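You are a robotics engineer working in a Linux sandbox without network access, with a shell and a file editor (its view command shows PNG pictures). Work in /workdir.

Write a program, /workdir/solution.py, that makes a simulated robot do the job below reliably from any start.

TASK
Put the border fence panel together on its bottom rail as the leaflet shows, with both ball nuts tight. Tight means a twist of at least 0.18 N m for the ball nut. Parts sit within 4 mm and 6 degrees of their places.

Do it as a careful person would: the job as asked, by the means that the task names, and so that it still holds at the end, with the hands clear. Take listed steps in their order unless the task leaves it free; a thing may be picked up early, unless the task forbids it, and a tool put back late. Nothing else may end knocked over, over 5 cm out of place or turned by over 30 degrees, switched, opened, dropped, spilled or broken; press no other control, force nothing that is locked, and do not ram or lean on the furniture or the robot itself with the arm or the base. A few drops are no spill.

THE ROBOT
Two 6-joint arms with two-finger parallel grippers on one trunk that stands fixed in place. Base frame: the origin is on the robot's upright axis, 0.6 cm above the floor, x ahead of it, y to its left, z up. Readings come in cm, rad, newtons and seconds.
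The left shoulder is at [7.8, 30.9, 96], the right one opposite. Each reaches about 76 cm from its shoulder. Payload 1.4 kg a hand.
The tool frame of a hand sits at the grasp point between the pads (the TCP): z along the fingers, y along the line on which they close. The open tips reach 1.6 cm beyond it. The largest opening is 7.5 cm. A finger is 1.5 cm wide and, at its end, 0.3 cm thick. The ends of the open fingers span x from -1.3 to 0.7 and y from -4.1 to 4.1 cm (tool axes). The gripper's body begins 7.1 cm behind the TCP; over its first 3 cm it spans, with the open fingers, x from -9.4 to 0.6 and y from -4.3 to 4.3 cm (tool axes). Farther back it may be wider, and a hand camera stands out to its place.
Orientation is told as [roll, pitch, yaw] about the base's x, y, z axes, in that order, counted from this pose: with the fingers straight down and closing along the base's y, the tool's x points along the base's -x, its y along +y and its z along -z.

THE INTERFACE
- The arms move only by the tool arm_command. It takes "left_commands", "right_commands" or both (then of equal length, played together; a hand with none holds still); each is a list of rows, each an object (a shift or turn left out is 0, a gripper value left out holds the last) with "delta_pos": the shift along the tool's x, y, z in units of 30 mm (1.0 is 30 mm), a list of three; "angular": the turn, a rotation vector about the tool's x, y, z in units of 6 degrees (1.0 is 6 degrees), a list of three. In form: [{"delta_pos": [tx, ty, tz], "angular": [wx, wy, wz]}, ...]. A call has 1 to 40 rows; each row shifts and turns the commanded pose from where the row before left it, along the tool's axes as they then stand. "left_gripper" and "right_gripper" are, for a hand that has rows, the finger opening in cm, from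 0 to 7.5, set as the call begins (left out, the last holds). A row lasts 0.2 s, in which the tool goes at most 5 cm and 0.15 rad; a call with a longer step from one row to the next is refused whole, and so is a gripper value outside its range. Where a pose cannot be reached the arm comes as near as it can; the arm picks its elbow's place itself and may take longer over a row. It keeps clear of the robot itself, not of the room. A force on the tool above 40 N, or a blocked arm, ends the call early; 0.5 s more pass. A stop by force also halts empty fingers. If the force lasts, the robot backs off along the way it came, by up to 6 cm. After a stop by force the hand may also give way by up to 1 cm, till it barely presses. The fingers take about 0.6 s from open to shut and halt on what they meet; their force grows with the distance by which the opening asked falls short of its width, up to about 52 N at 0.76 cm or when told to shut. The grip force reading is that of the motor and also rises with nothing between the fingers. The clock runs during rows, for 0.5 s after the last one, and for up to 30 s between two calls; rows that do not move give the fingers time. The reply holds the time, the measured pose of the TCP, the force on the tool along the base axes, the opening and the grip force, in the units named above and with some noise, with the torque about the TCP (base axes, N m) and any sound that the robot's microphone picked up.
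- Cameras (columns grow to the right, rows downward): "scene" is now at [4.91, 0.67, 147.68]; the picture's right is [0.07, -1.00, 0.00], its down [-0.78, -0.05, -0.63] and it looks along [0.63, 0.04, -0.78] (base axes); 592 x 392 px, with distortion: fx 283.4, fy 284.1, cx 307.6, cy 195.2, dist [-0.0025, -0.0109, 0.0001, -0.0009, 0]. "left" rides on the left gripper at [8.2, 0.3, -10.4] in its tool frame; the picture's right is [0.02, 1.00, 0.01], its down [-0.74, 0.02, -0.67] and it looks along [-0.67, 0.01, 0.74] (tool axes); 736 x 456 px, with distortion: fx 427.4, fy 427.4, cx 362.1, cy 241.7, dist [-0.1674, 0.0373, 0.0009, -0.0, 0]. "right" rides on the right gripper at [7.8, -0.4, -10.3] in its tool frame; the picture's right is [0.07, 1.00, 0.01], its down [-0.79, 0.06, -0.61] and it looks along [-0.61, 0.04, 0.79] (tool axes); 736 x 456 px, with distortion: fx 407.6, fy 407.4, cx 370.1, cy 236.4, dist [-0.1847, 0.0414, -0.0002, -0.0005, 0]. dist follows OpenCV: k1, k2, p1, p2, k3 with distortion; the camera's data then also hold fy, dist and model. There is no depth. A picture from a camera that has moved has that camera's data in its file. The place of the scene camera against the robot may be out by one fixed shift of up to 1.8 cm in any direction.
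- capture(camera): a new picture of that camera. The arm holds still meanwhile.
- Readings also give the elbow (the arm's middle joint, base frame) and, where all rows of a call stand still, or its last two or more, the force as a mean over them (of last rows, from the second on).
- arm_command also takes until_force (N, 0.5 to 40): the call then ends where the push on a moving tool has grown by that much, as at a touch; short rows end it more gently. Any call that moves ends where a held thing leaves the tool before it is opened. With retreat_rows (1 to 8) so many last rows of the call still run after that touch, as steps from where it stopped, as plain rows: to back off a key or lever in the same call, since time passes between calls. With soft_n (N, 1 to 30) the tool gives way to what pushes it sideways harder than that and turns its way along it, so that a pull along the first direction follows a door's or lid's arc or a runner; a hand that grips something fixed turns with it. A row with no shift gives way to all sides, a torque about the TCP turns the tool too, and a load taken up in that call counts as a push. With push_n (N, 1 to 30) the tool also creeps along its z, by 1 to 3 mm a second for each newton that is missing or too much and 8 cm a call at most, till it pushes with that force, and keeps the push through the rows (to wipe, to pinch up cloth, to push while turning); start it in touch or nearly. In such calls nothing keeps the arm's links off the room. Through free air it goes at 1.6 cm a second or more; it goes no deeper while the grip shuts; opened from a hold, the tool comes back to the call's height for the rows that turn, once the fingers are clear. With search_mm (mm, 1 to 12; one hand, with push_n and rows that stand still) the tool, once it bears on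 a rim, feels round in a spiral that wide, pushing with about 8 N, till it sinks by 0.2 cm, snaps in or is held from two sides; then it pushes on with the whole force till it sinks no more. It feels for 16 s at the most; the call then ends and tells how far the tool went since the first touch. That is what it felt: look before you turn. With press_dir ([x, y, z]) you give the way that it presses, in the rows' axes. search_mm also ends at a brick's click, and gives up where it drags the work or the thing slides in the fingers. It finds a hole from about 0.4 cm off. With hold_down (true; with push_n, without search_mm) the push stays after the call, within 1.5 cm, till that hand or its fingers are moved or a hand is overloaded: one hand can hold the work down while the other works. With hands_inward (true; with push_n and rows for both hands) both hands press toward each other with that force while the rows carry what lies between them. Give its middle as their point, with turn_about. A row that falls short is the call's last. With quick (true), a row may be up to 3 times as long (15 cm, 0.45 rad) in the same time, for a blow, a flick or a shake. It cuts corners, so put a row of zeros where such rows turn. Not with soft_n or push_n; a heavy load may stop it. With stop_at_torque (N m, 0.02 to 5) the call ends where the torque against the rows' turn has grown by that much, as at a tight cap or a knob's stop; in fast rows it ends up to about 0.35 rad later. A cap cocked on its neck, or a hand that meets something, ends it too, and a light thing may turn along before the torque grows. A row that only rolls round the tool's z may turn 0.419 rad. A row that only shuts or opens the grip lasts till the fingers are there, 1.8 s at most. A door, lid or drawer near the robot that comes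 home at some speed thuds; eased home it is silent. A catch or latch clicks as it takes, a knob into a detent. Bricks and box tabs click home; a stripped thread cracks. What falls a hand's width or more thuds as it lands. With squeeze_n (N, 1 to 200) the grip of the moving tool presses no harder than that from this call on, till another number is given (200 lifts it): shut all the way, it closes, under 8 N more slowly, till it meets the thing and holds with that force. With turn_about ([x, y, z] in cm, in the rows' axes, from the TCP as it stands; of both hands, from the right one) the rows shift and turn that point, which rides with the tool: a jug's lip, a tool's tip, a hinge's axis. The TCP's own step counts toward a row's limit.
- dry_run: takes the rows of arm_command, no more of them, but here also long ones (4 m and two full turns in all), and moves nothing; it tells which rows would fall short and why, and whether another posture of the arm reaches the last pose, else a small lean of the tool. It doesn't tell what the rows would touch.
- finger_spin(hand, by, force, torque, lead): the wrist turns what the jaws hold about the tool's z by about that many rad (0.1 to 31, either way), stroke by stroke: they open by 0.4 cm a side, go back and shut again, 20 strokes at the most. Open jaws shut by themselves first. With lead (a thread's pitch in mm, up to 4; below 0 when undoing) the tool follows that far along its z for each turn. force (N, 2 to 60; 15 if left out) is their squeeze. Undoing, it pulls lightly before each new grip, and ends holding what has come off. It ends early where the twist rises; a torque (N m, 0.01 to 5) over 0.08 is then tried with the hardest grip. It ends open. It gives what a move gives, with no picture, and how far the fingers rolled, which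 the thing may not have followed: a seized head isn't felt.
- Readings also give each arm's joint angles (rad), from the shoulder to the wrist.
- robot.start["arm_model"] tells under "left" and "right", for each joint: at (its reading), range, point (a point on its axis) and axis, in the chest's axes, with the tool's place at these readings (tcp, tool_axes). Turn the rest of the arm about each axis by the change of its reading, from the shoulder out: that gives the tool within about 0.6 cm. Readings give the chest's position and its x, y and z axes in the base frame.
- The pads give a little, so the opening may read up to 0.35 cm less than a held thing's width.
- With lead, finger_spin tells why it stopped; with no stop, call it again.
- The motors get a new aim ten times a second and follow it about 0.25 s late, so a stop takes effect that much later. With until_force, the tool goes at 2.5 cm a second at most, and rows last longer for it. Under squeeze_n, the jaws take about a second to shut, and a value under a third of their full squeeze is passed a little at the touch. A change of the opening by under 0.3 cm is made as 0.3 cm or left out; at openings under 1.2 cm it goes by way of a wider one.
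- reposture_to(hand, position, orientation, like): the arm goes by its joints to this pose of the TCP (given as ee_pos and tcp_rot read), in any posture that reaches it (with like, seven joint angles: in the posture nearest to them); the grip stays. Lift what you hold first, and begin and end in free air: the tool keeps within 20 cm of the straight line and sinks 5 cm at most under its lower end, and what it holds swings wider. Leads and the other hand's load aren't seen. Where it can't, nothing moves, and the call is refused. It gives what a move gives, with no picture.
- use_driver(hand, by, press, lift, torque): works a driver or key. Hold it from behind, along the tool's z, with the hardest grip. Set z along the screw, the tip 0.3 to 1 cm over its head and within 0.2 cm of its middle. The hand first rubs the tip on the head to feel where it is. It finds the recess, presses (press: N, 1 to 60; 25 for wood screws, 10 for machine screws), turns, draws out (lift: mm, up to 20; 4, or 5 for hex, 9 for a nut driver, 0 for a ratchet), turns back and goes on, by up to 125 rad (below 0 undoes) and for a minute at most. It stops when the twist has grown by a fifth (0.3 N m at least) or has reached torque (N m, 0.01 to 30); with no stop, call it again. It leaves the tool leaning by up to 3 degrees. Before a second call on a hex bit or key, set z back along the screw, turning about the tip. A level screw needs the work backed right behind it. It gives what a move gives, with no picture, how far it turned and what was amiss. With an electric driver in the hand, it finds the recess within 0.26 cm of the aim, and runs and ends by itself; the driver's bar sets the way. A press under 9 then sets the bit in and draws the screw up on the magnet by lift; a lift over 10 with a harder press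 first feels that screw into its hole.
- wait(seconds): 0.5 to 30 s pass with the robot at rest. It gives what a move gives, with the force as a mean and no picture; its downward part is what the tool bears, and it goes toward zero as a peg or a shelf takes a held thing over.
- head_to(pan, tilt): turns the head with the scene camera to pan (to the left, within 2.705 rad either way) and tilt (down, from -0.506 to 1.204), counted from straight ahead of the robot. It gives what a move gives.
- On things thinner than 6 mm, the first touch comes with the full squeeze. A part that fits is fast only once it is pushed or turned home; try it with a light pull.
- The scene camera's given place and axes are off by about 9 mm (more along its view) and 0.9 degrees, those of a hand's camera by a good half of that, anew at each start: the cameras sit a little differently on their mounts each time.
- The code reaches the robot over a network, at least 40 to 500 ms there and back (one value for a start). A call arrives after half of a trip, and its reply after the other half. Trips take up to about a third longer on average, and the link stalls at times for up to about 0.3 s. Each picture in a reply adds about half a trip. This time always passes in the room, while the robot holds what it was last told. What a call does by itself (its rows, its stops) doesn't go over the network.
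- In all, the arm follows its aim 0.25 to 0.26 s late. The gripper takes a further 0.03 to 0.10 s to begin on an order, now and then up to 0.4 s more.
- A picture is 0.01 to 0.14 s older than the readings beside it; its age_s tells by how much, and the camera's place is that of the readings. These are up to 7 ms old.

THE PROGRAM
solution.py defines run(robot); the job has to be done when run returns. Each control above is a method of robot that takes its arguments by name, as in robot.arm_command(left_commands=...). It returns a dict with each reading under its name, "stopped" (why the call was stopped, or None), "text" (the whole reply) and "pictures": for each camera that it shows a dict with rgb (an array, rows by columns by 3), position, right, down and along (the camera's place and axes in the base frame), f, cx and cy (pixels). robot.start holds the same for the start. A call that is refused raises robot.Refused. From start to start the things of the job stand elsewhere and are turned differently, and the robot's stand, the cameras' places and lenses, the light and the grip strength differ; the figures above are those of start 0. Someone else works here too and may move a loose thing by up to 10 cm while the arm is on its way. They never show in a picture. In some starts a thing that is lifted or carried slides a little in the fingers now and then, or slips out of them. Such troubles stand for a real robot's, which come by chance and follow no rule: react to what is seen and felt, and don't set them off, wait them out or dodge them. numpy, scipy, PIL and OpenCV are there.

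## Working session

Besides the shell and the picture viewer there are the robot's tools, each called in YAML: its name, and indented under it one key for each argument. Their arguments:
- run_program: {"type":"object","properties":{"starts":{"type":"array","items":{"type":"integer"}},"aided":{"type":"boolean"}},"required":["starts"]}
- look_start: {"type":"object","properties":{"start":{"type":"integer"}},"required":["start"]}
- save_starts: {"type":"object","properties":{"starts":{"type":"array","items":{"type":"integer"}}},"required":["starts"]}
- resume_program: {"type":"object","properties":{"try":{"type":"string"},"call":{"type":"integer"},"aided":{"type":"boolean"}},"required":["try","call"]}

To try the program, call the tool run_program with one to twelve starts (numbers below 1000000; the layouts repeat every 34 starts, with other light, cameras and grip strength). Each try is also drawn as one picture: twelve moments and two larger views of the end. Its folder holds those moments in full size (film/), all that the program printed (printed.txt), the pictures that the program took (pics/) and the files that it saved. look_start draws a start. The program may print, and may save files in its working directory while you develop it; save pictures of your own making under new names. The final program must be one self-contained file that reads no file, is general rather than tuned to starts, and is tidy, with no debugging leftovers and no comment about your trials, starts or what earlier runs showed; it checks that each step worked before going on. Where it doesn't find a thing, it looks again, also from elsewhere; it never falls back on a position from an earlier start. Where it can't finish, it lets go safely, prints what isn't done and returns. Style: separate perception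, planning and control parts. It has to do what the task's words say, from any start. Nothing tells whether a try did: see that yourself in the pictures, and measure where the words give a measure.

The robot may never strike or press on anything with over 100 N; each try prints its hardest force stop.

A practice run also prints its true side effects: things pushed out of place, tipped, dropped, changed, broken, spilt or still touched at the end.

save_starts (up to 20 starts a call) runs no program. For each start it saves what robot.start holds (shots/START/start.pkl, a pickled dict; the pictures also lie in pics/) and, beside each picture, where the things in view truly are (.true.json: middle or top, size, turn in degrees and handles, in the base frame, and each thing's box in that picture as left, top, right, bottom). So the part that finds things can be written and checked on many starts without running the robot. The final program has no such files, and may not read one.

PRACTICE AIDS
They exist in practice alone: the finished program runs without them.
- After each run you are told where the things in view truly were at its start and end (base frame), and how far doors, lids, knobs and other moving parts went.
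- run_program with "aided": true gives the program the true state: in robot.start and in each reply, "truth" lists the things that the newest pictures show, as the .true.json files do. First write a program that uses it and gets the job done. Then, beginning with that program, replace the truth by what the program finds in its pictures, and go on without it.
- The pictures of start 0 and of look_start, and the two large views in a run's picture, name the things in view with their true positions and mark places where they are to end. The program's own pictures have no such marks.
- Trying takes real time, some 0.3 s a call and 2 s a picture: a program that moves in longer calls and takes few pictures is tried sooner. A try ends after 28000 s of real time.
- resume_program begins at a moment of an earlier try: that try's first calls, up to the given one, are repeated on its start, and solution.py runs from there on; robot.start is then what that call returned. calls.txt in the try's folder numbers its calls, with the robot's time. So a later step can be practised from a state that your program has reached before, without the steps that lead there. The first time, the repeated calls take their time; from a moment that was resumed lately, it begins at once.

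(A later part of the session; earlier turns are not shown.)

```bash
cd /workdir/dev; cat src/00*.py src/10_model.py
```

```text
"""Puts the border fence panel together on its bottom rail.

Model:       geometry helpers, the arms' kinematics and the shapes of the kit.
Perception:  outlines are fitted to pictures; one Kalman filter holds every
             part's pose together with the arms' and cameras' errors.
Planning:    grasps, view points and collision-free paths.
Control:     arm motion, the skills (pick, align, insert, screw) and the job.

Lengths are in cm and angles in rad. Poses are 4 x 4 matrices; a twist is
[shift, turn] in the axes of the frame that it moves.
"""
import contextlib
import functools
import itertools
from dataclasses import dataclass

import cv2
import numpy as np
from scipy.spatial.distance import cdist
from scipy.spatial.transform import Rotation

# =============================================================================
# Model: geometry
# =============================================================================

X, Y, Z = 0, 1, 2
UP = np.array([0.0, 0.0, 1.0])
DEG = np.pi / 180
QUARTER = np.pi / 2


def pose(axes=None, place=(0, 0, 0)):
    result = np.eye(4)
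    if axes is not None:
        result[:3, :3] = axes
    result[:3, 3] = place
    return result


def shift(x=0.0, y=0.0, z=0.0):
    """A translation; the lengths may be arrays."""
    place = np.stack(np.broadcast_arrays(x, y, z), axis=-1)
    result = np.tile(np.eye(4), place.shape[:-1] + (1, 1))
    result[..., :3, 3] = place
    return result


def turn(axis, angle):
    """Rotation about a coordinate axis; the angle may be an array."""
    i, j = (axis + 1) % 3, (axis + 2) % 3
    result = np.zeros(np.shape(angle) + (4, 4))
    result[..., axis, axis] = result[..., 3, 3] = 1
    result[..., i, i] = result[..., j, j] = np.cos(angle)
    result[..., j, i] = np.sin(angle)
    result[..., i, j] = -result[..., j, i]
    return result


def inverse(frame):
    return np.linalg.inv(frame)


def apply(frame, points):
    return np.asarray(points, float) @ frame[:3, :3].T + frame[:3, 3]


def norm(vectors):
    return np.linalg.norm(vectors, axis=-1)


def unit(vectors):
    return vectors / (norm(vectors)[..., None] + 1e-12)


def from_twist(twist):
    return pose(cv2.Rodrigues(np.asarray(twist[3:6], float))[0], twist[:3])


def to_twist(frame):
    return np.r_[frame[:3, 3], Rotation.from_matrix(frame[:3, :3]).as_rotvec()]


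def adjoint(frame):
    """Carries a twist from the axes of a frame to those of its parent."""
    result = np.zeros((6, 6))
    result[:3, :3] = result[3:, 3:] = frame[:3, :3]
    result[:3, 3:] = np.cross(frame[:3, 3], frame[:3, :3].T).T
    return result


def between(first, last, share):
    return first @ from_twist(share * to_twist(inverse(first) @ last))


def heading(frame):
    return np.arctan2(frame[1, 0], frame[0, 0])


def lean(frame):
    return np.arccos(np.clip(frame[2, 2], -1, 1))


def wrap(angle, period=2 * np.pi):
    return (angle + period / 2) % period - period / 2


# =============================================================================
# Model: arm kinematics, from the arm's foot at shoulder height
# =============================================================================

SIDES = {"left": 1, "right": -1}
JOINT_AXES = (Z, Y, Y, Y, Z, X)
LINK_STEPS = np.array([(0, 0, 0), (2, 0, 0), (0, 0, 26.4), (24.5, 0, 6), (7.4, 0, 0), (0, 0, 0)])
FLANGE = pose([[0, 0, 1], [0, 1, 0], [-1, 0, 0]], (16.63, 0, -4.4))
JOINT_LOW = np.array([-2.2, -1.536, -1.536, -1.536, -1.45, -2.059])
JOINT_HIGH = np.array([2.2, 2.059, 1.483, 1.536, 1.45, 2.059])
FINGERS_DOWN = np.diag([-1.0, 1.0, -1.0, 1.0])
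LINK_MASSES = np.array([0, 1.5, 1.0, 0.45, 0.4, 0.7])
LINK_CENTRES = np.array([(0, 0, 0), (0, 0, 13), (12, 0, 5), (5, 0, 2), (2, 0, 0), (8, 0, -1)], float)


def tool_axes(yaw, tilt):
    """Fingers down, then leaning by tilt toward the compass direction yaw."""
    return turn(Z, yaw) @ turn(Y, -np.asarray(tilt)) @ FINGERS_DOWN


def link_frames(joints):
    """The six links and the tool, for one or many sets of joint angles."""
    frames = []
    for k, axis in enumerate(JOINT_AXES):
        step = turn(axis, joints[..., k])
        step[..., :3, 3] = LINK_STEPS[k]
        frames.append(frames[-1] @ step if frames else step)
    return np.stack(frames + [frames[-1] @ FLANGE], axis=-3)


def forward(joints):
    return link_frames(joints)[..., 6, :, :]


def solve_joints(tool):
    """Elbow-up joint angles for one or many tool poses; NaN if out of reach."""
    upper, fore = LINK_STEPS[2, 2], norm(LINK_STEPS[3])
    wrist = tool @ inverse(FLANGE)
    yaw = np.arctan2(wrist[..., 1, 3], wrist[..., 0, 3])
    wrist = turn(Z, -yaw) @ wrist
    side = np.arcsin(np.clip(wrist[..., 1, 0], -1, 1))
    pitch = np.arctan2(-wrist[..., 2, 0], wrist[..., 0, 0])
    out = wrist[..., 0, 3] - LINK_STEPS[1, 0] - LINK_STEPS[4, 0] * np.cos(pitch)
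    rise = wrist[..., 2, 3] + LINK_STEPS[4, 0] * np.sin(pitch)
    span = np.hypot(out, rise)
    with np.errstate(invalid="ignore"):
        at_shoulder = np.arccos((upper ** 2 + span ** 2 - fore ** 2) / (2 * upper * span))
        at_elbow = np.arccos((upper ** 2 + fore ** 2 - span ** 2) / (2 * upper * fore))
    shoulder = QUARTER - np.arctan2(rise, out) - at_shoulder
    elbow = QUARTER + np.arctan2(LINK_STEPS[3, 2], LINK_STEPS[3, 0]) - at_elbow
    rest = turn(Z, -side) @ turn(Y, -pitch) @ wrist
    roll = np.arctan2(rest[..., 2, 1], rest[..., 1, 1])
    return np.stack([yaw, shoulder, elbow, pitch - shoulder - elbow, side, roll], axis=-1)


def joint_room(joints):
    """Distance to the nearest joint limit or to the stretched elbow."""
    room = np.minimum(joints - JOINT_LOW, JOINT_HIGH - joints).min(axis=-1)
    return np.nan_to_num(np.minimum(room, (joints[..., 2] + 1.2) / 3), nan=-1.0)


def joint_twists(frames, seen_from):
    """Columns: the twist of a frame for a unit turn of each joint."""
    local = inverse(seen_from) @ frames[:6]
    axes = local[range(6), :3, JOINT_AXES]
    return np.vstack([np.cross(local[:, :3, 3], axes).T, axes.T])


def gravity_torques(joints):
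    frames = link_frames(joints)[..., :6, :, :]
    origins = frames[..., :3, 3]
    centres = np.einsum("...kij,kj->...ki", frames[..., :3, :3], LINK_CENTRES) + origins
    torques = []
    for k, axis in enumerate(JOINT_AXES):
        lever = np.einsum("k,...ki->...i", LINK_MASSES[k:], centres[..., k:, :] - origins[..., k:k + 1, :])
        along = frames[..., k, :3, axis]
        torques.append(0.0981 * (along[..., 1] * lever[..., 0] - along[..., 0] * lever[..., 1]))
    return np.stack(torques, axis=-1)


# =============================================================================
# Model: shapes
# =============================================================================

SLAB_NORMALS = unit(np.array([v for v in itertools.product((1, 0, -1), repeat=3) if v > (0, 0, 0)], float))


def ring(z, half_x, half_y=None, sides=4, x=0.0, y=0.0, bevel=0.0):
    """A level, anticlockwise outline: a rectangle, a bevelled square or a circle."""
    if bevel:
        cut = 1 - bevel
        corners = np.array([(1, -cut), (1, cut), (cut, 1), (-cut, 1), (-1, cut), (-1, -cut), (-cut, -1), (cut, -1)])
    elif sides == 4:
        corners = np.array([(1, -1), (1, 1), (-1, 1), (-1, -1)])
    else:
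        angles = np.arange(sides) * 2 * np.pi / sides
        corners = np.c_[np.cos(angles), np.sin(angles)]
    return np.c_[corners * (half_x, half_y or half_x) + (x, y), np.full(len(corners), z)]


class Shape:
    """A union of roughly convex solids, with the edges that a camera can see. If it is motley,
    its solids differ in colour and show against each other."""

    def __init__(self, is_motley=False):
        self.is_motley, self.solids = is_motley, []
        self.ends = np.zeros((0, 2, 3))
        self.normals = np.zeros((0, 2, 3))
        self.owner = np.zeros(0, int)
        self.is_rim = np.zeros(0, bool)

    def _add_edges(self, starts, stops, first, second, is_rim=False):
        count = starts.size // 3
        self.ends = np.r_[self.ends, np.stack([starts, stops], -2).reshape(-1, 2, 3)]
        self.normals = np.r_[self.normals, np.stack([first, second], -2).reshape(-1, 2, 3)]
        self.owner = np.r_[self.owner, np.full(count, len(self.solids) - 1)]
        self.is_rim = np.r_[self.is_rim, np.full(count, is_rim)]

    def skin(self, rings, foot=True, head=True, outline=True):
        """Adds the solid through the rings; foot and head tell if its end edges show."""
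        rings = np.array(rings)
        self.solids.append(rings.reshape(-1, 3))
        if outline:
            following = np.roll(rings, -1, axis=1)
            walls = unit(np.cross(following[1:] - rings[:-1], rings[1:] - following[:-1]))
            cap = np.tile(UP, (1, rings.shape[1], 1))
            faces = np.r_[-cap, walls, cap]
            levels = slice(0 if foot else 1, None if head else -1)
            self._add_edges(rings[levels], following[levels], faces[:-1][levels], faces[1:][levels])
            self._add_edges(rings[:-1], rings[1:], walls, np.roll(walls, 1, axis=1))
        return self

    def solid(self, levels, foot=True, head=True, outline=True, **section):
        return self.skin([ring(*level, **section) for level in levels], foot, head, outline)

    def hole(self, z, half, facing=1, **section):
        """Adds the rim of a hole in the solid added last."""
        rim = ring(z, half, **section)
        following = np.roll(rim, -1, axis=0)
        outward = unit(rim + following - 2 * rim.mean(axis=0))
        self._add_edges(rim, following, np.tile(facing * UP, (len(rim), 1)), outward, True)
        return self

    def _spread_inside(self, count):
        """Points well inside the solids that lie far from each other."""
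        random, pool = np.random.default_rng(0), []
        for solid in self.solids:
            ends = solid[random.integers(len(solid), size=(2, 200))]
            points, middle = ends[0] + random.uniform(size=(200, 1)) * (ends[1] - ends[0]), solid.mean(axis=0)
            pool.append(middle + (points - middle) * np.maximum(0.6, 1 - 3 / np.ptp(solid, axis=0)))
        pool = np.concatenate(pool)
        chosen = [pool[norm(pool - self.centre).argmin()]]
        while len(chosen) < count:
            chosen.append(pool[cdist(pool, chosen).min(axis=1).argmax()])
        return np.array(chosen)

    def finish(self):
        reach = [points @ SLAB_NORMALS.T for points in self.solids]
        self.slabs = np.array([(r.min(axis=0), r.max(axis=0)) for r in reach])
        self.boxes = np.array([(points.min(axis=0), points.max(axis=0)) for points in self.solids])
        low, high = self.boxes[:, 0].min(axis=0), self.boxes[:, 1].max(axis=0)
        self.centre, self.extent = (low + high) / 2, high - low
        self.core = self._spread_inside(14)
        return self


RAIL_TOP, HOLE_FLOOR = 3.6, 0.8
PICKET_PLACES, POST_PLACES = (-8.4, -2.8, 2.8, 8.4), (-14.0, 14.0)
SHOE_HEIGHT = 1.7
PLAIN_LENGTH, TWISTED_LENGTH = 19.5, 21.5
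POST_SHOULDER, POST_LENGTH = 16.0, 18.0
TOP_RAIL_THICKNESS = 0.8
BALL_HEIGHT, BALL_RADIUS = 2.67, 1.6
SOCKET_DEPTH = 1.6
BOARD_THICKNESS = 0.9
RACK_FLOOR, RACK_TOP, RACK_DEPTH = 1.2, 3.9, 9.5
RACK_POSTS, RACK_PICKETS = (-4.0, 4.0), (-8.7, -2.9, 2.9, 8.7)


def bottom_rail_shape():
    shape = Shape().solid([(HOLE_FLOOR, 16, 1.6), (RAIL_TOP, 16, 1.6)], foot=False)
    for x in PICKET_PLACES:
        shape.hole(RAIL_TOP, 0.65, x=x)
    for x in POST_PLACES:
        shape.hole(RAIL_TOP, 1.05, x=x)
    for x in POST_PLACES:
        shape.solid([(0, 2, 6.5), (HOLE_FLOOR, 2, 6.5)], x=x)
    return shape.finish()


def top_rail_shape():
    shape = Shape().solid([(0, 15.5, 1.25), (TOP_RAIL_THICKNESS, 15.5, 1.25)])
    for z, facing in ((TOP_RAIL_THICKNESS, 1), (0, -1)):
        for x in PICKET_PLACES:
            shape.hole(z, 0.72, facing, x=x)
        for x in POST_PLACES:
            shape.hole(z, 0.5, facing, x=x, sides=16)
    return shape.finish()


def shoe_shape():
    shape = Shape().solid([(0, 1.4), (0.9, 1.4), (SHOE_HEIGHT, 0.9)], bevel=0.13)
    return shape.hole(SHOE_HEIGHT, 0.65).hole(0, 0.65, -1).finish()


def picket_shape(length, twist=None):
    """A square bar; between the two heights of a twist it makes one whole turn."""
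    foot, head = [(0, 0.42), (0.18, 0.6)], [(length - 0.18, 0.6), (length, 0.42)]
    if twist is None:
        return Shape().solid(foot + head, bevel=0.1).finish()
    low, high = twist
    shape = Shape().solid(foot + [(low, 0.6)], head=False, bevel=0.1).solid([(high, 0.6)] + head, foot=False, bevel=0.1)
    rings = [apply(turn(Z, 2 * np.pi * share), ring(low + share * (high - low), 0.6, bevel=0.1))
             for share in np.linspace(0, 1, 33)]
    shape.skin(rings, foot=False, head=False)
    shape.normals[(np.ptp(shape.ends[..., 2], axis=1) == 0) & (shape.owner == 2)] = 0
    return shape.finish()


def post_shape():
    shape = Shape().solid([(0, 1.0), (POST_SHOULDER, 1.0)], bevel=0.13)
    stud = [(POST_SHOULDER, 0.38), (POST_LENGTH - 0.1, 0.38), (POST_LENGTH, 0.3)]
    return shape.solid(stud, foot=False, sides=16).finish()


def nut_shape():
    angles = np.linspace(-0.9, 1.5, 16)
    ball = zip(BALL_HEIGHT + BALL_RADIUS * np.sin(angles), BALL_RADIUS * np.cos(angles))
    shape = Shape().solid([(0, 1.1), (1.35, 1.1)], sides=28).hole(0, 0.4, -1, sides=12)
    return shape.solid(ball, sides=28).finish()


def finial_shape():
    collar = [(2.45, 0.42), (2.8, 0.8), (3.05, 0.45)]
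    bud = [(3.1, 0.45), (3.5, 0.94), (3.8, 1.07), (4.2, 1.1), (4.6, 0.95), (5.2, 0.7), (6.0, 0.22)]
    return Shape().solid([(0, 1.0), (2.0, 1.0)]).solid(collar, sides=16).solid(bud, sides=24).finish()


def board_shape(reach=(13.2, 13.8, 13.2, 13.8), is_rack=False):
    """A board that reaches so far toward +x, +y, -x and -y. The rack has two blocks in which the
    bars stand, the pickets' toward +y. Its depth varies, so of its board only the sides are fitted."""
    right, back, left, front = reach
    levels = [(z, (right + left) / 2, (back + front) / 2) for z in (0, BOARD_THICKNESS)]
    shape = Shape(is_motley=True).solid(levels, x=(right - left) / 2, y=(back - front) / 2)
    if is_rack:
        shape.normals[np.ptp(shape.ends[..., 0], axis=1) > 0] = 0
        for y, halves in ((0, (7.0, 1.9)), (RACK_DEPTH, (11.6, 1.5))):
            shape.solid([(BOARD_THICKNESS, *halves), (RACK_TOP, *halves)], foot=False, y=y)
    return shape.finish()


def loaded_rack_shape():
    """The rack as it is first looked for: with the outlines of the bars that stand in it."""
    shape = board_shape((13.15, 13.0, 13.15, 12.0), is_rack=True)
    for x in RACK_POSTS:
        shape.solid([(RACK_TOP, 1.0), (RACK_FLOOR + POST_SHOULDER, 1.0)], foot=False, x=x, bevel=0.13)
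    for x in RACK_PICKETS:
        shape.solid([(RACK_TOP, 0.6), (RACK_FLOOR + PLAIN_LENGTH, 0.6)], foot=False, head=False, x=x, y=RACK_DEPTH)
    return shape


def leaflet_shape():
    """A card that leans back, toward +y, in three strips."""
    shape, edges = Shape(), [ring(24.6 * share, 20.0, 0.05, y=13.5 * share) for share in (0, 0.25, 0.6, 1)]
    for k in range(3):
        shape.skin(edges[k:k + 2], foot=k == 0, head=k == 2)
    return shape.finish()


@dataclass(frozen=True, eq=False)
class Kind:
    """A sort of thing: how it looks, its turning symmetry, how many the kit has, its width in
    the grip, its mass in kg, and the leans in which it can lie besides standing upright."""
    name: str
    shape: Shape
    material: str
    period: float
    count: int = 1
    width: float = 0.0
    mass: float = 0.0
    leans: tuple = ()

    @functools.lru_cache(maxsize=64)
    def resting(self, leaning, size):
        """The pose in which it rests with this lean, with its middle over the origin."""
        turned = turn(Y, leaning)
        lowest = min(apply(turned, solid)[:, 2].min() for solid in self.shape.solids)
        return shift(*-size * np.r_[apply(turned, self.shape.centre)[:2], lowest]) @ turned


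BOTTOM_RAIL = Kind("bottom rail", bottom_rail_shape(), "steel", np.pi)
SHOE = Kind("picket shoe", shoe_shape(), "iron", QUARTER, 4, 2.8, 0.05, (np.pi, QUARTER))
PLAIN = Kind("plain picket", picket_shape(PLAIN_LENGTH), "steel", QUARTER, 2, 1.2, 0.22, (QUARTER,))
TWISTED = Kind("twisted picket", picket_shape(TWISTED_LENGTH, (6.1, 15.45)), "steel", QUARTER, 2, 1.2, 0.24, (QUARTER,))
POST = Kind("end post", post_shape(), "steel", QUARTER, 2, 2.0, 0.15, (QUARTER,))
TOP_RAIL = Kind("punched top rail", top_rail_shape(), "steel", np.pi, 1, 2.5, 0.4)
NUT = Kind("ball nut", nut_shape(), "iron", 15 * DEG, 2, 2 * BALL_RADIUS, 0.12, (79 * DEG, 45 * DEG))
FINIAL = Kind("bud finial", finial_shape(), "brass", QUARTER, 4, 2.0, 0.07, (88.5 * DEG,))
RACK = Kind("bar rack", loaded_rack_shape(), "wood", 2 * np.pi)
BOARD = Kind("board", board_shape(), "wood", 2 * np.pi)
LEAFLET = Kind("leaflet", leaflet_shape(), "paper", 2 * np.pi)
BARS = (POST, PLAIN, TWISTED)
FIXTURES = (BOTTOM_RAIL, LEAFLET, RACK, BOARD)
LOOSE_KINDS = (*BARS, TOP_RAIL, SHOE, NUT, FINIAL)

# Sections of a finger: z, back x, front x, inner and outer y from the opening.
FINGER_SECTIONS = np.array([
    (-7.0, -9.4, 0.8, 0.1, 2.0), (-4.3, -9.4, 0.8, 0.1, 2.0), (-3.2, -5.85, 0.70, 0.40, 1.49),
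    (-2.0, -3.95, 0.67, 0.20, 1.0), (-0.9, -2.65, 0.65, 0.06, 0.65), (0.3, -1.55, 0.63, 0.0, 0.495),
    (1.48, -0.5, 0.6, 0.0, 0.29), (1.63, -0.35, 0.5, 0.04, 0.27)])
FULL_OPENING = 7.5


def hand_shape(opening):
    """The fingers, whose ends have an outline, and the body behind them."""
    shape = Shape()
    for side in (1, -1):
        rings = [ring(z, (front - back) / 2, (outer - inner) / 2, x=(front + back) / 2,
                      y=side * (opening + inner + outer) / 2) for z, back, front, inner, outer in FINGER_SECTIONS]
        shape.skin(rings[4:], foot=False).skin(rings[2:5], foot=False, head=False).skin(rings[:3], outline=False)
    return shape.solid([(-9, 5.1, 4.4), (-5.7, 5.1, 4.4)], outline=False, x=-4.3).finish()


def hand_spheres(opening, camera):
    """Rows of x, y, z and radius that cover the gripper and its camera, in tool axes."""
    spheres = []
    for z in (1.4, 0.7, 0.0, -0.9, -1.9, -3.0, -4.8):
        back, front, inner, outer = (np.interp(z, FINGER_SECTIONS[:, 0], c) for c in FINGER_SECTIONS[:, 1:].T)
        radius = outer / 2
        for x in np.linspace(back + radius, front - radius, max(2, round((front - back) / (0.6 + radius)))):
            spheres += [(x, side * (opening / 2 + radius), z, radius) for side in (1, -1)]
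    spheres += [(x, y, -7.1, 1.6) for x in np.linspace(-8, -0.8, 4) for y in (-3.0, 0, 3.0)]
    spheres += [(-8.0, 0, -9.4, 1.8)] + [(-4.4, 0, z, 3.2) for z in (-11, -14.5, -18)]
    housing = camera[:3, 3] - 1.6 * camera[:3, 2]
    spheres += [(*point, 0.8) for point in np.linspace((-1, 0, -12.5), housing, 8)[:-1]]
    return np.array(spheres + [(*housing, 1.9)])


# The plate on which the arms stand, and the mast of the head.
ROBOT_BODY = Shape().solid([(70, 17, 42), (90, 17, 42)], x=-3).solid([(90, 9.5, 12), (140, 9.5, 12)], x=-2.5).finish()

# Link number, then x, y, z and radius in that link's axes.
LINK_SPHERES = np.array(
    [(1, 0, 0, z, 4.2) for z in (7, 14, 21, 27)] + [(2, x, 0, 6, 3.8) for x in (2, 8, 13.5, 19, 24.5)]
    + [(3, 3.0, 0, 4.5, 4.0), (3, 7.4, 0, 5.2, 3.6), (3, 7.4, 0, 7.5, 3.6)])cat: 'src/00*.py': No such file or directory
```

```bash
cd /workdir/dev; cat src/20_outline.py src/30_belief.py | head -420
```

```text
# =============================================================================
# Perception: fitting an outline to a picture
# =============================================================================

EDGE_NOISE = 0.6
OUTLINE_BIAS = 0.25
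EDGE_DIRECTIONS = 12


class Picture:
    """A camera picture with its lens distortion taken out."""
    _maps = {}

    def __init__(self, shot):
        rows, columns = shot["rgb"].shape[:2]
        border = np.array((70, 30) if abs(shot["dist"][0]) > 0.05 else (0, 0))
        self.focal = shot["f"]
        axes = Rotation.from_matrix(np.array([shot["right"], shot["down"], shot["along"]]).T).as_matrix()
        self.told_pose = pose(axes, shot["position"])
        self.centre = border + (shot["cx"], shot["cy"])
        key = (shot["f"], shot["cx"], shot["cy"])
        if key not in self._maps:
            lens = np.array([[shot["f"], 0, shot["cx"]], [0, shot["fy"], shot["cy"]], [0, 0, 1]])
            ideal = np.array([[self.focal, 0, self.centre[0]], [0, self.focal, self.centre[1]], [0, 0, 1]])
            size = (int(columns + 2 * border[0]), int(rows + 2 * border[1]))
            u, v = cv2.initUndistortRectifyMap(lens, np.array(shot["dist"], float), None, ideal, size, cv2.CV_32FC1)
            self._maps[key] = u, v, (u > 3) & (u < columns - 4) & (v > 3) & (v < rows - 4)
        u, v, self.valid = self._maps[key]
        self.rgb = cv2.remap(np.asarray(shot["rgb"], np.float32), u, v, cv2.INTER_CUBIC,
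                             borderMode=cv2.BORDER_REPLICATE).clip(0, 255)

    def project(self, points):
        return self.focal * points[..., :2] / np.maximum(points[..., 2:], 0.5) + self.centre

    def ray(self, pixels):
        plane = (np.asarray(pixels, float) - self.centre) / self.focal
        return unit(np.concatenate([plane, np.ones_like(plane[..., :1])], axis=-1))

    def shows(self, points):
        column, row = np.round(self.project(points)).astype(int).T
        rows, columns = self.valid.shape
        inside = (points[:, 2] > 2) & (row > 2) & (row < rows - 3) & (column > 2) & (column < columns - 3)
        return inside & self.valid[row * inside, column * inside]

    def sample(self, pixels, image=None):
        return cv2.remap(self.rgb if image is None else image, pixels.astype(np.float32), None,
                         cv2.INTER_LINEAR, borderMode=cv2.BORDER_REPLICATE)

    def edge_maps(self, low, high):
        """For a window, how clearly an edge of each direction runs through each pixel."""
        patch = cv2.GaussianBlur(self.rgb[low[1]:high[1], low[0]:high[0]], (0, 0), 1.1)
        dx, dy = cv2.Sobel(patch, -1, 1, 0) / 8, cv2.Sobel(patch, -1, 0, 1) / 8
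        xx, yy, xy = (dx * dx).mean(axis=2), (dy * dy).mean(axis=2), (dx * dy).mean(axis=2)
        strength = np.sqrt(xx + yy)
        ridge = strength / (cv2.dilate(strength, np.ones((3, 3))) + 1e-3)
        strength = ridge ** 2 * np.maximum(strength - 0.5, 0) / (strength + 1.5)
        doubled = np.arctan2(2 * xy, xx - yy)
        angles = np.arange(EDGE_DIRECTIONS, dtype=np.float32) * np.float32(2 * np.pi / EDGE_DIRECTIONS)
        return strength * np.maximum(np.cos(doubled - angles[:, None, None]), 0) ** 2

    def find_edges(self, pixels, normals, reach):
        """Distance along each normal to the likeliest edge, and whether there is one."""
        steps = np.arange(-reach - 1.5, reach + 1.6, 0.5)
        line = pixels[:, None] + normals[:, None] * steps[:, None]
        tangents = normals[:, None, ::-1] * (-1, 1)
        profile = sum(self.sample(line + offset * tangents) for offset in (-1.5, -0.5, 0.5, 1.5)) / 4
        light = (profile / 100) ** 2.2
        slope = light[:, 4:] + light[:, 3:-1] - light[:, 1:-3] - light[:, :-4]
        size = norm(slope)
        contrast = norm(profile[:, 5:-1] - profile[:, 1:-5]) / np.sqrt(3)
        peak = (size[:, 1:-1] >= size[:, 2:]) & (size[:, 1:-1] > size[:, :-2]) & (contrast > 2.5)
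        steps = steps[3:-3]
        darker_inside = np.where(slope[:, 1:-1].sum(axis=2) > 0, 1, 0.7)
        merit = peak * darker_inside * contrast / (contrast + 12) * np.exp(-0.5 * (steps / reach) ** 2)
        best, each = merit.argmax(axis=1), np.arange(len(pixels))
        before, at, after = (size[each, best + k] for k in range(3))
        distance = steps[best] + 0.25 * (before - after) / np.minimum(before - 2 * at + after, -1e-9)
        found = peak[each, best]
        return np.where(found, distance, 0), found * np.clip((contrast[each, best] - 2) / 4, 0, 1)


def slab_crossings(origin, points, slabs, margin=0.0):
    """Where the rays from origin to the points enter and leave each solid; 1 is at the point."""
    speed = ((points - origin) @ SLAB_NORMALS.T)[:, None]
    speed = np.where(np.abs(speed) < 1e-9, 1e-9, speed)
    start = SLAB_NORMALS @ origin
    one, other = (slabs[:, 0] - margin - start) / speed, (slabs[:, 1] + margin - start) / speed
    return np.minimum(one, other).max(axis=2), np.maximum(one, other).min(axis=2)


def emphasis(normals):
    """Weights for outline points by which the few at the ends of a slender thing count for more."""
    leverage = (normals @ np.linalg.inv(normals.T @ normals + np.eye(2)) * normals).sum(axis=1)
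    weights = 1 / len(normals) + 0.3 * leverage
    return weights / weights.sum()


class Screen:
    """What may stand between a camera and the thing it looks at, in the camera's axes."""

    def __init__(self, solids=(), spheres=None):
        self.solids = [(inverse(frame), slabs, margin) for frame, slabs, margin in solids]
        self.spheres = np.zeros((0, 4)) if spheres is None else spheres

    def hides(self, points):
        hidden = np.zeros(len(points), bool)
        for to_local, slabs, margin in self.solids:
            enter, leave = slab_crossings(to_local[:3, 3], apply(to_local, points), slabs, margin)
            hidden |= ((enter < leave) & (enter < 1) & (leave > 0)).any(axis=1)
        centres, radii = self.spheres[:, :3], self.spheres[:, 3]
        along = np.clip(points @ centres.T / (norm(points) ** 2)[:, None], 0, 1)
        return hidden | (norm(along[..., None] * points[:, None] - centres) < radii).any(axis=1)


@dataclass
class Fit:
    """A fitted outline: evidence on [twist, log size] in information form, and its quality."""
    change: np.ndarray
    information: np.ndarray
    pull: np.ndarray
    support: float
    surprise: float
    shown: float
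    rows: np.ndarray = None
    floor: np.ndarray = None

    @property
    def merit(self):
        return self.support - 0.004 * self.surprise


class OutlineFitter:
    """Finds a shape in a picture near a predicted pose, within that pose's covariance."""

    def __init__(self, picture, shape, frame, size, covariance, screen):
        self.picture, self.shape, self.frame, self.size, self.screen = picture, shape, frame, size, screen
        spread, axes = np.linalg.eigh(covariance)
        self.root = axes * np.sqrt(np.maximum(spread, 1e-14))
        self.spacing, self.shown = 4.0, 0.0

    def placed(self, change):
        return self.frame @ from_twist(change), self.size * np.exp(change[6])

    def outline(self, change):
        """Visible outline points in the shape's own axes, and their picture normals."""
        shape, (frame, size) = self.shape, self.placed(change)
        eye = inverse(frame)[:3, 3] / size
        facing = np.einsum("eij,ej->ei", shape.normals, unit(eye - shape.ends[:, 0]))
        edges = np.flatnonzero(np.where(shape.is_rim, facing[:, 0] > 0.25, facing.prod(axis=1) < 0))
        ends = self.picture.project(apply(frame, shape.ends[edges] * size))
        lengths = np.minimum(norm(ends[:, 1] - ends[:, 0]), 900) * np.where(shape.is_rim[edges], 1.5, 1) + 1e-6
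        self.spacing = np.clip(lengths.sum() / 90, 1.2, 4.0)
        marks = np.r_[0, np.cumsum(lengths)]
        stations = np.arange(self.spacing / 2, marks[-1], self.spacing)
        index = np.searchsorted(marks, stations) - 1
        edges, length = edges[index], lengths[index]
        share = 0.5 + ((stations - marks[index]) / length - 0.5) * np.where(length > 6, 1 - 3 / length, 1)
        start, run = shape.ends[edges, 0], shape.ends[edges, 1] - shape.ends[edges, 0]
        points = start + share[:, None] * run
        rim = shape.is_rim[edges]
        outward = np.where(rim[:, None], shape.normals[edges, 1], shape.normals[edges].sum(axis=1))
        plane = unit(np.cross(run, start - eye))
        plane *= np.sign((plane * outward).sum(axis=1))[:, None]
        beside = points + plane * (1.5 * norm(points - eye) / self.picture.focal)[:, None]
        enter, leave = slab_crossings(eye, beside, shape.slabs)
        crossed = (enter < leave) & (np.arange(len(shape.slabs)) != shape.owner[edges, None])
        keep = ~(crossed & ((enter < 1) | ~(rim[:, None] | shape.is_motley))).any(axis=1)
        seen = apply(frame, points * size)
        whole = keep.sum()
        keep &= self.picture.shows(seen)
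        keep[keep] = ~self.screen.hides(seen[keep])
        self.shown = keep.sum() / max(whole, 1)
        return points[keep], unit((plane[keep] @ frame[:3, :3].T)[:, :2])

    def flow(self, change, points):
        """Pixels of the points, and how they move with the whitened unknowns."""
        frame, size = self.placed(change)
        points = points * size
        seen = apply(frame, points)
        lens = np.zeros((len(points), 2, 3))
        lens[:, 0, 0] = lens[:, 1, 1] = 1
        lens[:, :, 2] = -seen[:, :2] / seen[:, 2:]
        slide = (lens * (self.picture.focal / seen[:, 2, None, None])) @ frame[:3, :3]
        rates = np.concatenate([slide, np.cross(points[:, None], slide), slide @ points[..., None]], axis=2)
        return self.picture.project(seen), rates @ self.root

    def coarse_guesses(self, points, normals):
        """Random search over the covariance, on edge maps that get sharper each round."""
        some = np.searchsorted(np.cumsum(emphasis(normals)), np.linspace(0.005, 0.995, min(90, len(points))))
        normals = normals[some]
        pixels, rates = self.flow(np.zeros(7), points[some])
        _, spread, ways = np.linalg.svd(np.einsum("ni,nik->nk", normals, rates), full_matrices=False)
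        spread /= np.sqrt(len(some))
        if spread[0] < 0.8:
            return [np.zeros(7)]
        margin = 4 * norm(rates).max() + 8
        limit = np.array(self.picture.valid.shape[::-1])
        low = np.clip(pixels.min(axis=0) - margin, 0, limit - 8).astype(int)
        high = np.clip(pixels.max(axis=0) + margin, low + 8, limit).astype(int)
        maps = np.pad(self.picture.edge_maps(low, high), ((0, 0), (1, 1), (1, 1)))
        direction = np.round(np.arctan2(normals[:, 1], normals[:, 0]) / np.pi * EDGE_DIRECTIONS).astype(int)
        flat_rates = rates.reshape(-1, 7).T.astype(np.float32)

        def cells(blur):
            return np.prod(np.maximum(1, 3.5 * spread / (blur + 0.7)))

        blur = next((b for b in (0, 1, 2, 3, 4, 6) if cells(b) < 5000), 8)
        random = np.random.default_rng(0)
        guesses = random.normal(0, 1.3, (int(np.clip(4 * cells(blur), 200, 30000)), 7)) * (spread > 0.3 * blur + 0.2)
        while True:
            wide = np.array([cv2.dilate(m, np.ones((2 * blur + 1,) * 2)) for m in maps])
            moved = ((guesses @ ways).astype(np.float32) @ flat_rates).reshape(len(guesses), -1, 2)
            spots = (moved + (pixels - low + 1.5).astype(np.float32)).astype(np.int32)
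            merit = wide[direction % EDGE_DIRECTIONS, spots[..., 1].clip(0, wide.shape[1] - 1),
                         spots[..., 0].clip(0, wide.shape[2] - 1)].mean(axis=1) - 0.003 * norm(guesses) ** 2
            guesses = guesses[np.argsort(-merit)[:100]]
            if blur == 0:
                break
            stir = np.minimum(0.5 * (blur + 0.5) / (spread + 1e-9), 0.7) * (spread > 0.2)
            guesses = np.r_[guesses, np.repeat(guesses, 25, axis=0) + random.normal(0, 1, (2500, 7)) * stir]
            blur //= 2
        distinct = []
        for guess in guesses:
            if all(norm((guess - other) * spread) > 2.5 for other in distinct):
                distinct.append(guess)
        return [guess @ ways for guess in distinct[:3]]

    def refine(self, whitened):
        """Robust Gauss-Newton steps on the distances between outline and picture edges."""
        unknowns = np.r_[whitened, 0]
        for step, reach in enumerate((4, 3, 2.5, 2, 2)):
            change = self.root @ unknowns[:7]
            if step in (0, 2):
                points, normals = self.outline(change)
                if len(points) < 12:
                    return None
            pixels, rates = self.flow(change, points)
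            rates = np.c_[np.einsum("ni,nik->nk", normals, rates), np.full(len(points), OUTLINE_BIAS)]
            distance, trust = self.picture.find_edges(pixels, normals, reach)
            target = distance + rates @ unknowns
            for _ in range(4):
                miss = target - rates @ unknowns
                weight = trust / (1 + (miss / (0.4 * reach)) ** 2) ** 2 * self.spacing / (4 * EDGE_NOISE ** 2)
                information, pull = (rates.T * weight) @ rates, (rates.T * weight) @ target
                unknowns = np.linalg.solve(information + np.eye(8), pull)
        support = emphasis(normals) @ (trust * np.exp(-0.5 * ((target - rates @ unknowns) / 0.7) ** 4))
        via_bias = information[:7, 7] / (information[7, 7] + 1)
        information, pull = information[:7, :7] - np.outer(via_bias, information[7, :7]), pull[:7] - via_bias * pull[7]
        unroot = np.linalg.inv(self.root)
        return Fit(self.root @ unknowns[:7], unroot.T @ information @ unroot, unroot.T @ pull,
                   support, unknowns @ unknowns, self.shown)

    def promise(self):
        """The information on the twist that a picture from here would give."""
        points, normals = self.outline(np.zeros(7))
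        if len(points) < 25:
            return np.zeros((6, 6))
        rates = np.einsum("ni,nik->nk", normals, self.flow(np.zeros(7), points)[1]) @ np.linalg.inv(self.root)
        rates = (rates - rates.mean(axis=0))[:, :6]
        return rates.T @ rates * self.spacing / (8 * EDGE_NOISE ** 2)

    def fit(self):
        """The best fit, or None where too little of the shape is in view."""
        points, normals = self.outline(np.zeros(7))
        if len(points) < 20:
            return None
        fits = [self.refine(guess) for guess in self.coarse_guesses(points, normals)]
        return max(filter(None, fits), key=lambda fit: fit.merit, default=None)


# =============================================================================
# Perception: one Kalman filter over the arms, the cameras and the parts
# =============================================================================

JITTER = 0.0015
USUAL_BENCH_HEIGHT = 74.0
SUSPECT, SEEN, SURE = 0, 1, 2
NEW_SIDE = np.cos(14 * DEG)


def fit_floor(seen, shape):
    """The covariance that is left in even the best fit, largest along the line of sight."""
    sight = np.r_[shape.centre - inverse(seen)[:3, 3], np.zeros(4)]
    spin = 0.0015 + 0.005 * norm(sight) / shape.extent[0] ** 2
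    floor = np.diag(np.square([0.012] * 3 + [0.0015, 0.0015, spin, 0.002])) + 0.005 ** 2 * np.outer(sight, sight)
    return floor * (30 if shape.is_motley else 1)


class Frame:
    """An uncertain pose, in the world or riding on another frame."""

    def __init__(self, world, local, spread, parent=None):
        self.world, self.local, self.parent = world, local, parent
        self.slot = world.allot(self, spread)

    @property
    def pose(self):
        return self.local if self.parent is None else self.parent.pose @ self.local

    def sensitivity(self):
        """This frame's twist for a unit error of each unknown of the filter."""
        if self.parent is None:
            rows = np.zeros((6, len(self.world.covariance)))
        else:
            rows = adjoint(inverse(self.local)) @ self.parent.sensitivity()
        rows[:, self.slot] += np.eye(6)
        return rows

    def correct(self, change):
        self.local = self.local @ from_twist(change)

    def loosen(self, spread, about=None):
        """Admits an unseen move, given as spreads in the axes of the world pose 'about'."""
        carry = np.eye(6) if about is None else adjoint(inverse(self.pose) @ about)
        self.world.covariance[self.slot, self.slot] += (carry * np.square(spread)) @ carry.T

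    def reset(self, place, spread, about=None):
        self.local = place if self.parent is None else inverse(self.parent.pose) @ place
        self.world.covariance[self.slot, :] = self.world.covariance[:, self.slot] = 0
        self.loosen(spread, about)

    def ride_on(self, parent):
        place, rows = self.pose, self.sensitivity()
        self.parent, self.local = parent, place
        if parent is not None:
            self.local = inverse(parent.pose) @ place
            rows -= adjoint(inverse(self.local)) @ parent.sensitivity()
        change = np.eye(len(self.world.covariance))
        change[self.slot] = rows
        self.world.covariance = change @ self.world.covariance @ change.T


class Part(Frame):
    """A thing on the bench. It has a seat once it is fitted.

    A loose part is only a suspect till a hand has seen it, and is sure once seen from a second side.
    """

    def __init__(self, world, kind, place, parent):
        super().__init__(world, inverse(parent.pose) @ place, np.zeros(6), parent)
        self.kind, self.shape, self.seat, self.setbacks = kind, kind.shape, None, 0
        self.certainty, self.first_bearing = SURE if kind in FIXTURES else SUSPECT, None
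        world.parts.append(self)

    def note_sighting(self, camera):
        bearing = unit(camera.pose[:3, 3] - self.centre)
        if self.certainty == SUSPECT:
            self.certainty, self.first_bearing = SEEN, bearing
        elif self.certainty == SEEN and self.world.missing(self.kind) and bearing @ self.first_bearing < NEW_SIDE:
            self.certainty = SURE

    @property
    def size(self):
        return self.world.size_of(self.kind)

    @property
    def centre(self):
        return self.point(*self.shape.centre)

    @property
    def is_held(self):
        return isinstance(self.parent, Arm)

    @property
    def is_loose(self):
        return self.kind in LOOSE_KINDS and not (self.seat or self.is_held)

    def upset(self, far):
        """Admits that it may have slid in the fingers, or been pushed along the bench, by about so far."""
        if self.is_held:
            self.loosen(far * np.array([0.6, 0.03, 0.6, 0.03, 0.2, 0.03]), self.parent.pose)
        else:
            turning = min(2 * far / self.shape.extent[0], 0.3 if self.kind in FIXTURES else 0.5)
            self.loosen([far, far, 0.01, 0.001, 0.001, turning], shift(*self.centre))

    def point(self, x=0.0, y=0.0, z=0.0):
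        return apply(self.pose, self.size * np.array([x, y, z]))


class Arm:
    """Where an arm truly is, given its readings and its estimated errors.

    Each joint is off by a constant, by sag under gravity, by flex under the
    motor's effort, by backlash, and by a little jitter that is new at each move.
    """

    def __init__(self, world, name, reply, shot):
        self.world, self.name = world, name
        self.nominal_foot = shift(6, 30 * SIDES[name], 96)
        self.foot = Frame(world, self.nominal_foot, np.zeros(6))
        self.foot.loosen([1.2, 0.8, 0.6, 0.012, 0.015, 0.005], shift(40, 15 * SIDES[name], 78))
        self.errors = np.array([[0] * 6, [0, 0, 0, 0.008, 0.008, 0], [-0.06] * 6, [-0.002] * 6, [0] * 6], float)
        self.slot = world.allot(self, np.ravel([
            [0.01, 0.01, 0.012, 0.045, 0.03, 0.035], [0, 0.001, 0.002, 0.014, 0.014, 0.014],
            [0.06] * 6, [0.002] * 6, [JITTER] * 6]))
        self.command, self.lens = None, Picture(shot)
        self.read(reply)
        mount = inverse(self.nominal_foot @ forward(self.joints)) @ self.lens.told_pose
        self.camera = Frame(world, mount, [0.45, 0.45, 0.55, 0.005, 0.005, 0.005], self)

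    def read(self, reply):
        axes = Rotation.from_euler("xyz", reply[f"{self.name}_tcp_rot"]).as_matrix()
        tool = inverse(self.nominal_foot) @ pose(axes, reply[f"{self.name}_ee_pos"]) @ FINGERS_DOWN
        side, raw = SIDES[self.name], reply[f"{self.name}_joint angles"]
        joints = np.array([-side * raw[0], raw[1], raw[3] - QUARTER, raw[4], side * (raw[5] - QUARTER), -side * raw[6]])
        links, weights = link_frames(joints), np.repeat([0.05, 0.5], 3)
        twists = joint_twists(links, links[6]) * weights[:, None]
        miss = to_twist(inverse(links[6]) @ tool) * weights
        joints += np.linalg.solve(twists.T @ twists + np.eye(6), twists.T @ miss).clip(-0.002, 0.002)
        if self.command is None:
            self.command = joints
        else:
            self._renew_jitter(np.abs(joints - self.joints))
        self.joints = joints
        self.opening = reply[f"{self.name}_finger_gap"]
        self.force = np.array(reply.get(f"{self.name}_mean force", reply[f"{self.name}_ft_force"]))
        self.moment = np.array(reply[f"{self.name}_moment"])
```

```bash
cd /workdir/dev; cat src/20_outline.py src/30_belief.py | tail -n +421
```

```text
    def _renew_jitter(self, travel):
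        kept = np.exp(-np.maximum(travel - 0.001, 0) / 0.08)
        slot = np.arange(self.slot.stop - 6, self.slot.stop)
        covariance = self.world.covariance
        covariance[slot, :] *= kept[:, None]
        covariance[:, slot] *= kept
        covariance[slot, slot] += (1 - kept ** 2) * JITTER ** 2
        self.errors[4] *= kept

    @staticmethod
    def _error_terms(joints, effort):
        sag, ones = gravity_torques(joints), np.ones_like(joints)
        return np.stack([ones, sag, effort * ones, np.tanh(effort / 0.004 - sag / 0.05), ones], axis=-2)

    def deviation(self, joints, effort=0.0):
        return (self._error_terms(joints, effort) * self.errors).sum(axis=-2)

    def links(self, joints, effort=0.0):
        return self.foot.pose @ link_frames(joints + self.deviation(joints, effort))

    @property
    def effort(self):
        return np.clip(self.command - self.joints, -0.08, 0.08)

    @property
    def pose(self):
        return self.links(self.joints, self.effort)[6]

    @property
    def load(self):
        return next((part for part in self.world.parts if part.parent is self), None)

    def solve(self, tool):
        """The joint readings at which the tool truly has this pose."""
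        true = solve_joints(inverse(self.foot.pose) @ tool)
        return true - self.deviation(true)

    def sensitivity(self):
        links = self.links(self.joints, self.effort)
        rows = adjoint(inverse(links[6]) @ self.foot.pose) @ self.foot.sensitivity()
        twists = joint_twists(links, links[6])
        rows[:, self.slot] = np.hstack([twists * term for term in self._error_terms(self.joints, self.effort)])
        return rows

    def correct(self, change):
        self.errors += change.reshape(self.errors.shape)

    def spheres(self, joints, opening, cargo=None):
        """Centres and radii of spheres that cover the arm, and a cargo given in tool axes."""
        hand = hand_spheres(opening, self.camera.local)
        if cargo is not None:
            hand = np.r_[hand, cargo]
        links = self.links(joints)
        frames = links[..., LINK_SPHERES[:, 0].astype(int), :3, :]
        on_links = np.einsum("...kij,kj->...ki", frames[..., :3], LINK_SPHERES[:, 1:4]) + frames[..., 3]
        on_hand = hand[:, :3] @ np.swapaxes(links[..., 6, :3, :3], -1, -2) + links[..., 6, None, :3, 3]
        return np.concatenate([on_links, on_hand], axis=-2), np.r_[LINK_SPHERES[:, 4], hand[:, 3]]


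class KitSize:
    """The factor by which all parts differ from their nominal size."""

    def __init__(self, world):
        self.value = 1.0
        self.slot = world.allot(self, [0.04])

    def correct(self, change):
        self.value *= np.exp(change[0])


class World:
    """All that is known about where things are, with one joint covariance."""

    def __init__(self):
        self.covariance = np.zeros((0, 0))
        self.members, self.parts, self.clutter = [], [], []
        self.arms, self.head, self.rail, self.front, self.clue = {}, None, None, None, None
        self.kit = KitSize(self)
        self.table = Frame(self, shift(z=USUAL_BENCH_HEIGHT), [0, 0, 1.5, 0.002, 0.002, 0])

    @property
    def size(self):
        return self.kit.value

    @property
    def bench(self):
        return self.table.pose[2, 3]

    def size_of(self, kind):
        return 1.0 if kind is LEAFLET else self.size

    def allot(self, member, spread):
        start = len(self.covariance)
        self.covariance = np.pad(self.covariance, (0, len(spread)))
        self.covariance[start:, start:] = np.diag(np.square(spread))
        self.members.append(member)
        return slice(start, start + len(spread))

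    def forget(self, part):
        self.parts.remove(part)
        self.members.remove(part)
        self.covariance = np.delete(np.delete(self.covariance, part.slot, 0), part.slot, 1)
        for member in self.members:
            if member.slot.start > part.slot.start:
                member.slot = slice(member.slot.start - 6, member.slot.stop - 6)

    def other(self, arm):
        return next(each for each in self.arms.values() if each is not arm)

    def of_kind(self, *kinds):
        return [part for part in self.parts if part.kind in kinds]

    def missing(self, *kinds):
        return max(0, sum(kind.count for kind in kinds) - sum(part.certainty == SURE for part in self.of_kind(*kinds)))

    @property
    def unsure(self):
        return [part for part in self.parts if part.certainty < SURE]

    @property
    def suspects(self):
        return [part for part in self.parts if part.certainty == SUSPECT]

    def inside_boards(self, points):
        """How far the points lie inside the edge of a board; negative off the boards."""
        depth = np.full(np.shape(points)[:-1], -99.0)
        for board in self.of_kind(RACK, BOARD):
            local, (low, high) = apply(inverse(board.pose), points)[..., :2], board.shape.boxes[0, :, :2] * self.size
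            depth = np.maximum(depth, np.minimum(high - local, local - low).min(axis=-1))
        return depth

    def inside_bench(self, points):
        """How far the points lie inside that part of the bench on which the kit is laid out."""
        along, back, _ = np.moveaxis(apply(inverse(self.front), points), -1, 0)
        return np.minimum(68 - np.abs(along), np.minimum(back, 66 - back))

    def support(self, points):
        """Height of the bench, or of a board on it, under the points."""
        return self.bench + BOARD_THICKNESS * self.size * (self.inside_boards(points) > 0)

    def on_rail(self, x, z):
        return self.rail.pose @ shift(x * self.size, 0, z * self.size)

    def absorb(self, rows, information, pull):
        """Kalman update by evidence, in information form, on rows @ error."""
        cross = self.covariance @ rows.T
        gain = cross @ np.linalg.inv(np.eye(len(rows)) + information @ rows @ cross)
        self.covariance -= gain @ information @ cross.T
        self.covariance = (self.covariance + self.covariance.T) / 2
        change = gain @ pull
        for member in self.members:
            member.correct(change[member.slot])

    def constrain(self, rows, misses, spreads):
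        weights = np.diag(1 / np.square(spreads))
        self.absorb(np.atleast_2d(rows), weights, weights @ misses)

    @staticmethod
    def relative_rows(frame, reference):
        """The twist of a frame against a reference frame, for each unknown of the filter."""
        return frame.sensitivity() - adjoint(inverse(frame.pose) @ reference.pose) @ reference.sensitivity()

    def doubt(self, frame, reference, point):
        """Covariance, in world axes, of a point riding on a frame, against a reference frame."""
        rows = (adjoint(shift(*-point) @ frame.pose) @ self.relative_rows(frame, reference))[:3]
        return rows @ self.covariance @ rows.T

    def seize(self, arm, part):
        """The fingers have shut on a part. It now rides on the tool, midway between them and,
        unless their gap shows that they hold it over its corners, square to them."""
        part.ride_on(arm)
        part.seat = None
        part.loosen([0.05, 0.3, 0.05, 0.04, 0.015, 0.04], arm.pose)
        along, _, height = apply(inverse(part.local), (0, 0, 0.8))
        middle = (along * (part.kind is TOP_RAIL), 0, BALL_HEIGHT * self.size if part.kind is NUT else height)
        is_round = part.kind is NUT or (part.kind is FINIAL and height > 3)
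        flat_axes = [] if is_round else [Z]
        if not is_round and (arm.opening < part.kind.width * self.size + 0.02 or part.kind is TOP_RAIL):
            flat_axes.append(np.abs(part.local[1, :2]).argmin())
            if part.kind is not TOP_RAIL:
                part.correct([0, 0, 0, 0, 0, wrap(np.arctan2(part.local[1, 1], part.local[1, 0]), QUARTER)])
        else:
            part.loosen([0, 0, 0, 0, 0, 0.12])
        middle, axes = apply(part.local, middle), part.local[:3, flat_axes].T
        rows = adjoint(shift(*-middle) @ part.local) @ self.relative_rows(part, arm)
        self.constrain(np.r_[rows[[Y]], np.cross(axes, (0, 1, 0)) @ rows[3:]],
                       -np.r_[middle[Y], axes[:, Y]], [0.03] + [0.015] * len(axes))

    def lose(self, part):
        """The part is no longer where it was; it is to be looked for near there."""
        self.clue = part.centre
        self.forget(part)

    def screen(self, eye, owner, ignore=()):
        """What may block the view from the pose 'eye' of a camera on the arm 'owner'."""
        to_eye = inverse(eye)
        solids = [(to_eye @ part.pose, part.shape.slabs[int(part.kind is RACK):] * part.size, 0.06)
                  for part in self.parts if part not in ignore and part.kind is not BOARD]
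        solids.append((to_eye, ROBOT_BODY.slabs[:1], 0.0))
        spheres = [np.zeros((0, 4))]
        for arm in self.arms.values():
            hand = inverse(arm.camera.local) if arm is owner else to_eye @ arm.pose
            if arm not in ignore:
                solids.append((hand, hand_shape(arm.opening).slabs, 0.1 if arm is owner else 0.3))
            if arm is not owner:
                centres, radii = arm.spheres(arm.joints, arm.opening)
                spheres.append(np.c_[apply(to_eye, centres), radii + 0.3][radii > 0.78])
        return Screen(solids, np.vstack(spheres))

    def in_view(self, lens, eye, owner, points, ignore=()):
        seen = apply(inverse(eye), points)
        return lens.shows(seen) & ~self.screen(eye, owner, ignore).hides(seen)

    def share_in_view(self, lens, eye, owner, part, ignore=()):
        """How much of a part a camera sees. A bar cannot be told without its top."""
        shape = part.shape
        points = apply(part.pose, np.r_[shape.core, [UP * (shape.extent[2] + 0.5)]] * part.size)
        shown = self.in_view(lens, eye, owner, points, [part, *ignore])
        return shown[:-1].mean() * (shown[-1] or part.kind not in BARS)

    def match(self, picture, camera, thing):
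        """Fits a part, or an arm's fingers, to a picture. Changes nothing."""
        is_part = isinstance(thing, Part)
        rows = np.r_[self.relative_rows(thing, camera), np.zeros((1, len(self.covariance)))]
        rows[6, self.kit.slot] = is_part
        shape, size = (thing.shape, thing.size) if is_part else (hand_shape(thing.opening), 1.0)
        seen = inverse(camera.pose) @ thing.pose
        floor = fit_floor(seen, shape)
        screen = self.screen(camera.pose, camera.parent, [thing] + self.suspects * (camera is not self.head))
        fit = OutlineFitter(picture, shape, seen, size, rows @ self.covariance @ rows.T + floor, screen).fit()
        if fit:
            fit.rows, fit.floor = rows, floor
        return fit

    def accept(self, fit):
        soften = np.linalg.inv(np.eye(7) + fit.information @ fit.floor)
        self.absorb(fit.rows, soften @ fit.information, soften @ fit.pull)

    def measure(self, picture, camera, thing, merit=0.55, upset=0.0):
        """Updates the filter by a sighting of enough merit, trying also if the thing was upset by so far.

        Gives the fit, or None if the thing is out of view.
        """
        fit = self.match(picture, camera, thing)
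        if fit and upset and fit.merit < 0.85:
            before = self.covariance.copy()
            thing.upset(upset)
            moved = self.match(picture, camera, thing)
            if moved and moved.shown > 0.6 * fit.shown and moved.merit > max(0.62, fit.merit + 0.12):
                fit = moved
            else:
                self.covariance = before
        if fit and fit.merit >= merit:
            self.accept(fit)
        return fit

    def tie(self, part, camera):
        """Notes no more of a sighting than that the part lies on that line of sight."""
        sight = inverse(part.pose)[:3, :3] @ (part.pose[:3, 3] - camera.pose[:3, 3])
        across = np.linalg.svd(sight[None])[2][1:]
        self.constrain(across @ self.relative_rows(part, camera)[:3], [0, 0], [0.4, 0.4])
```

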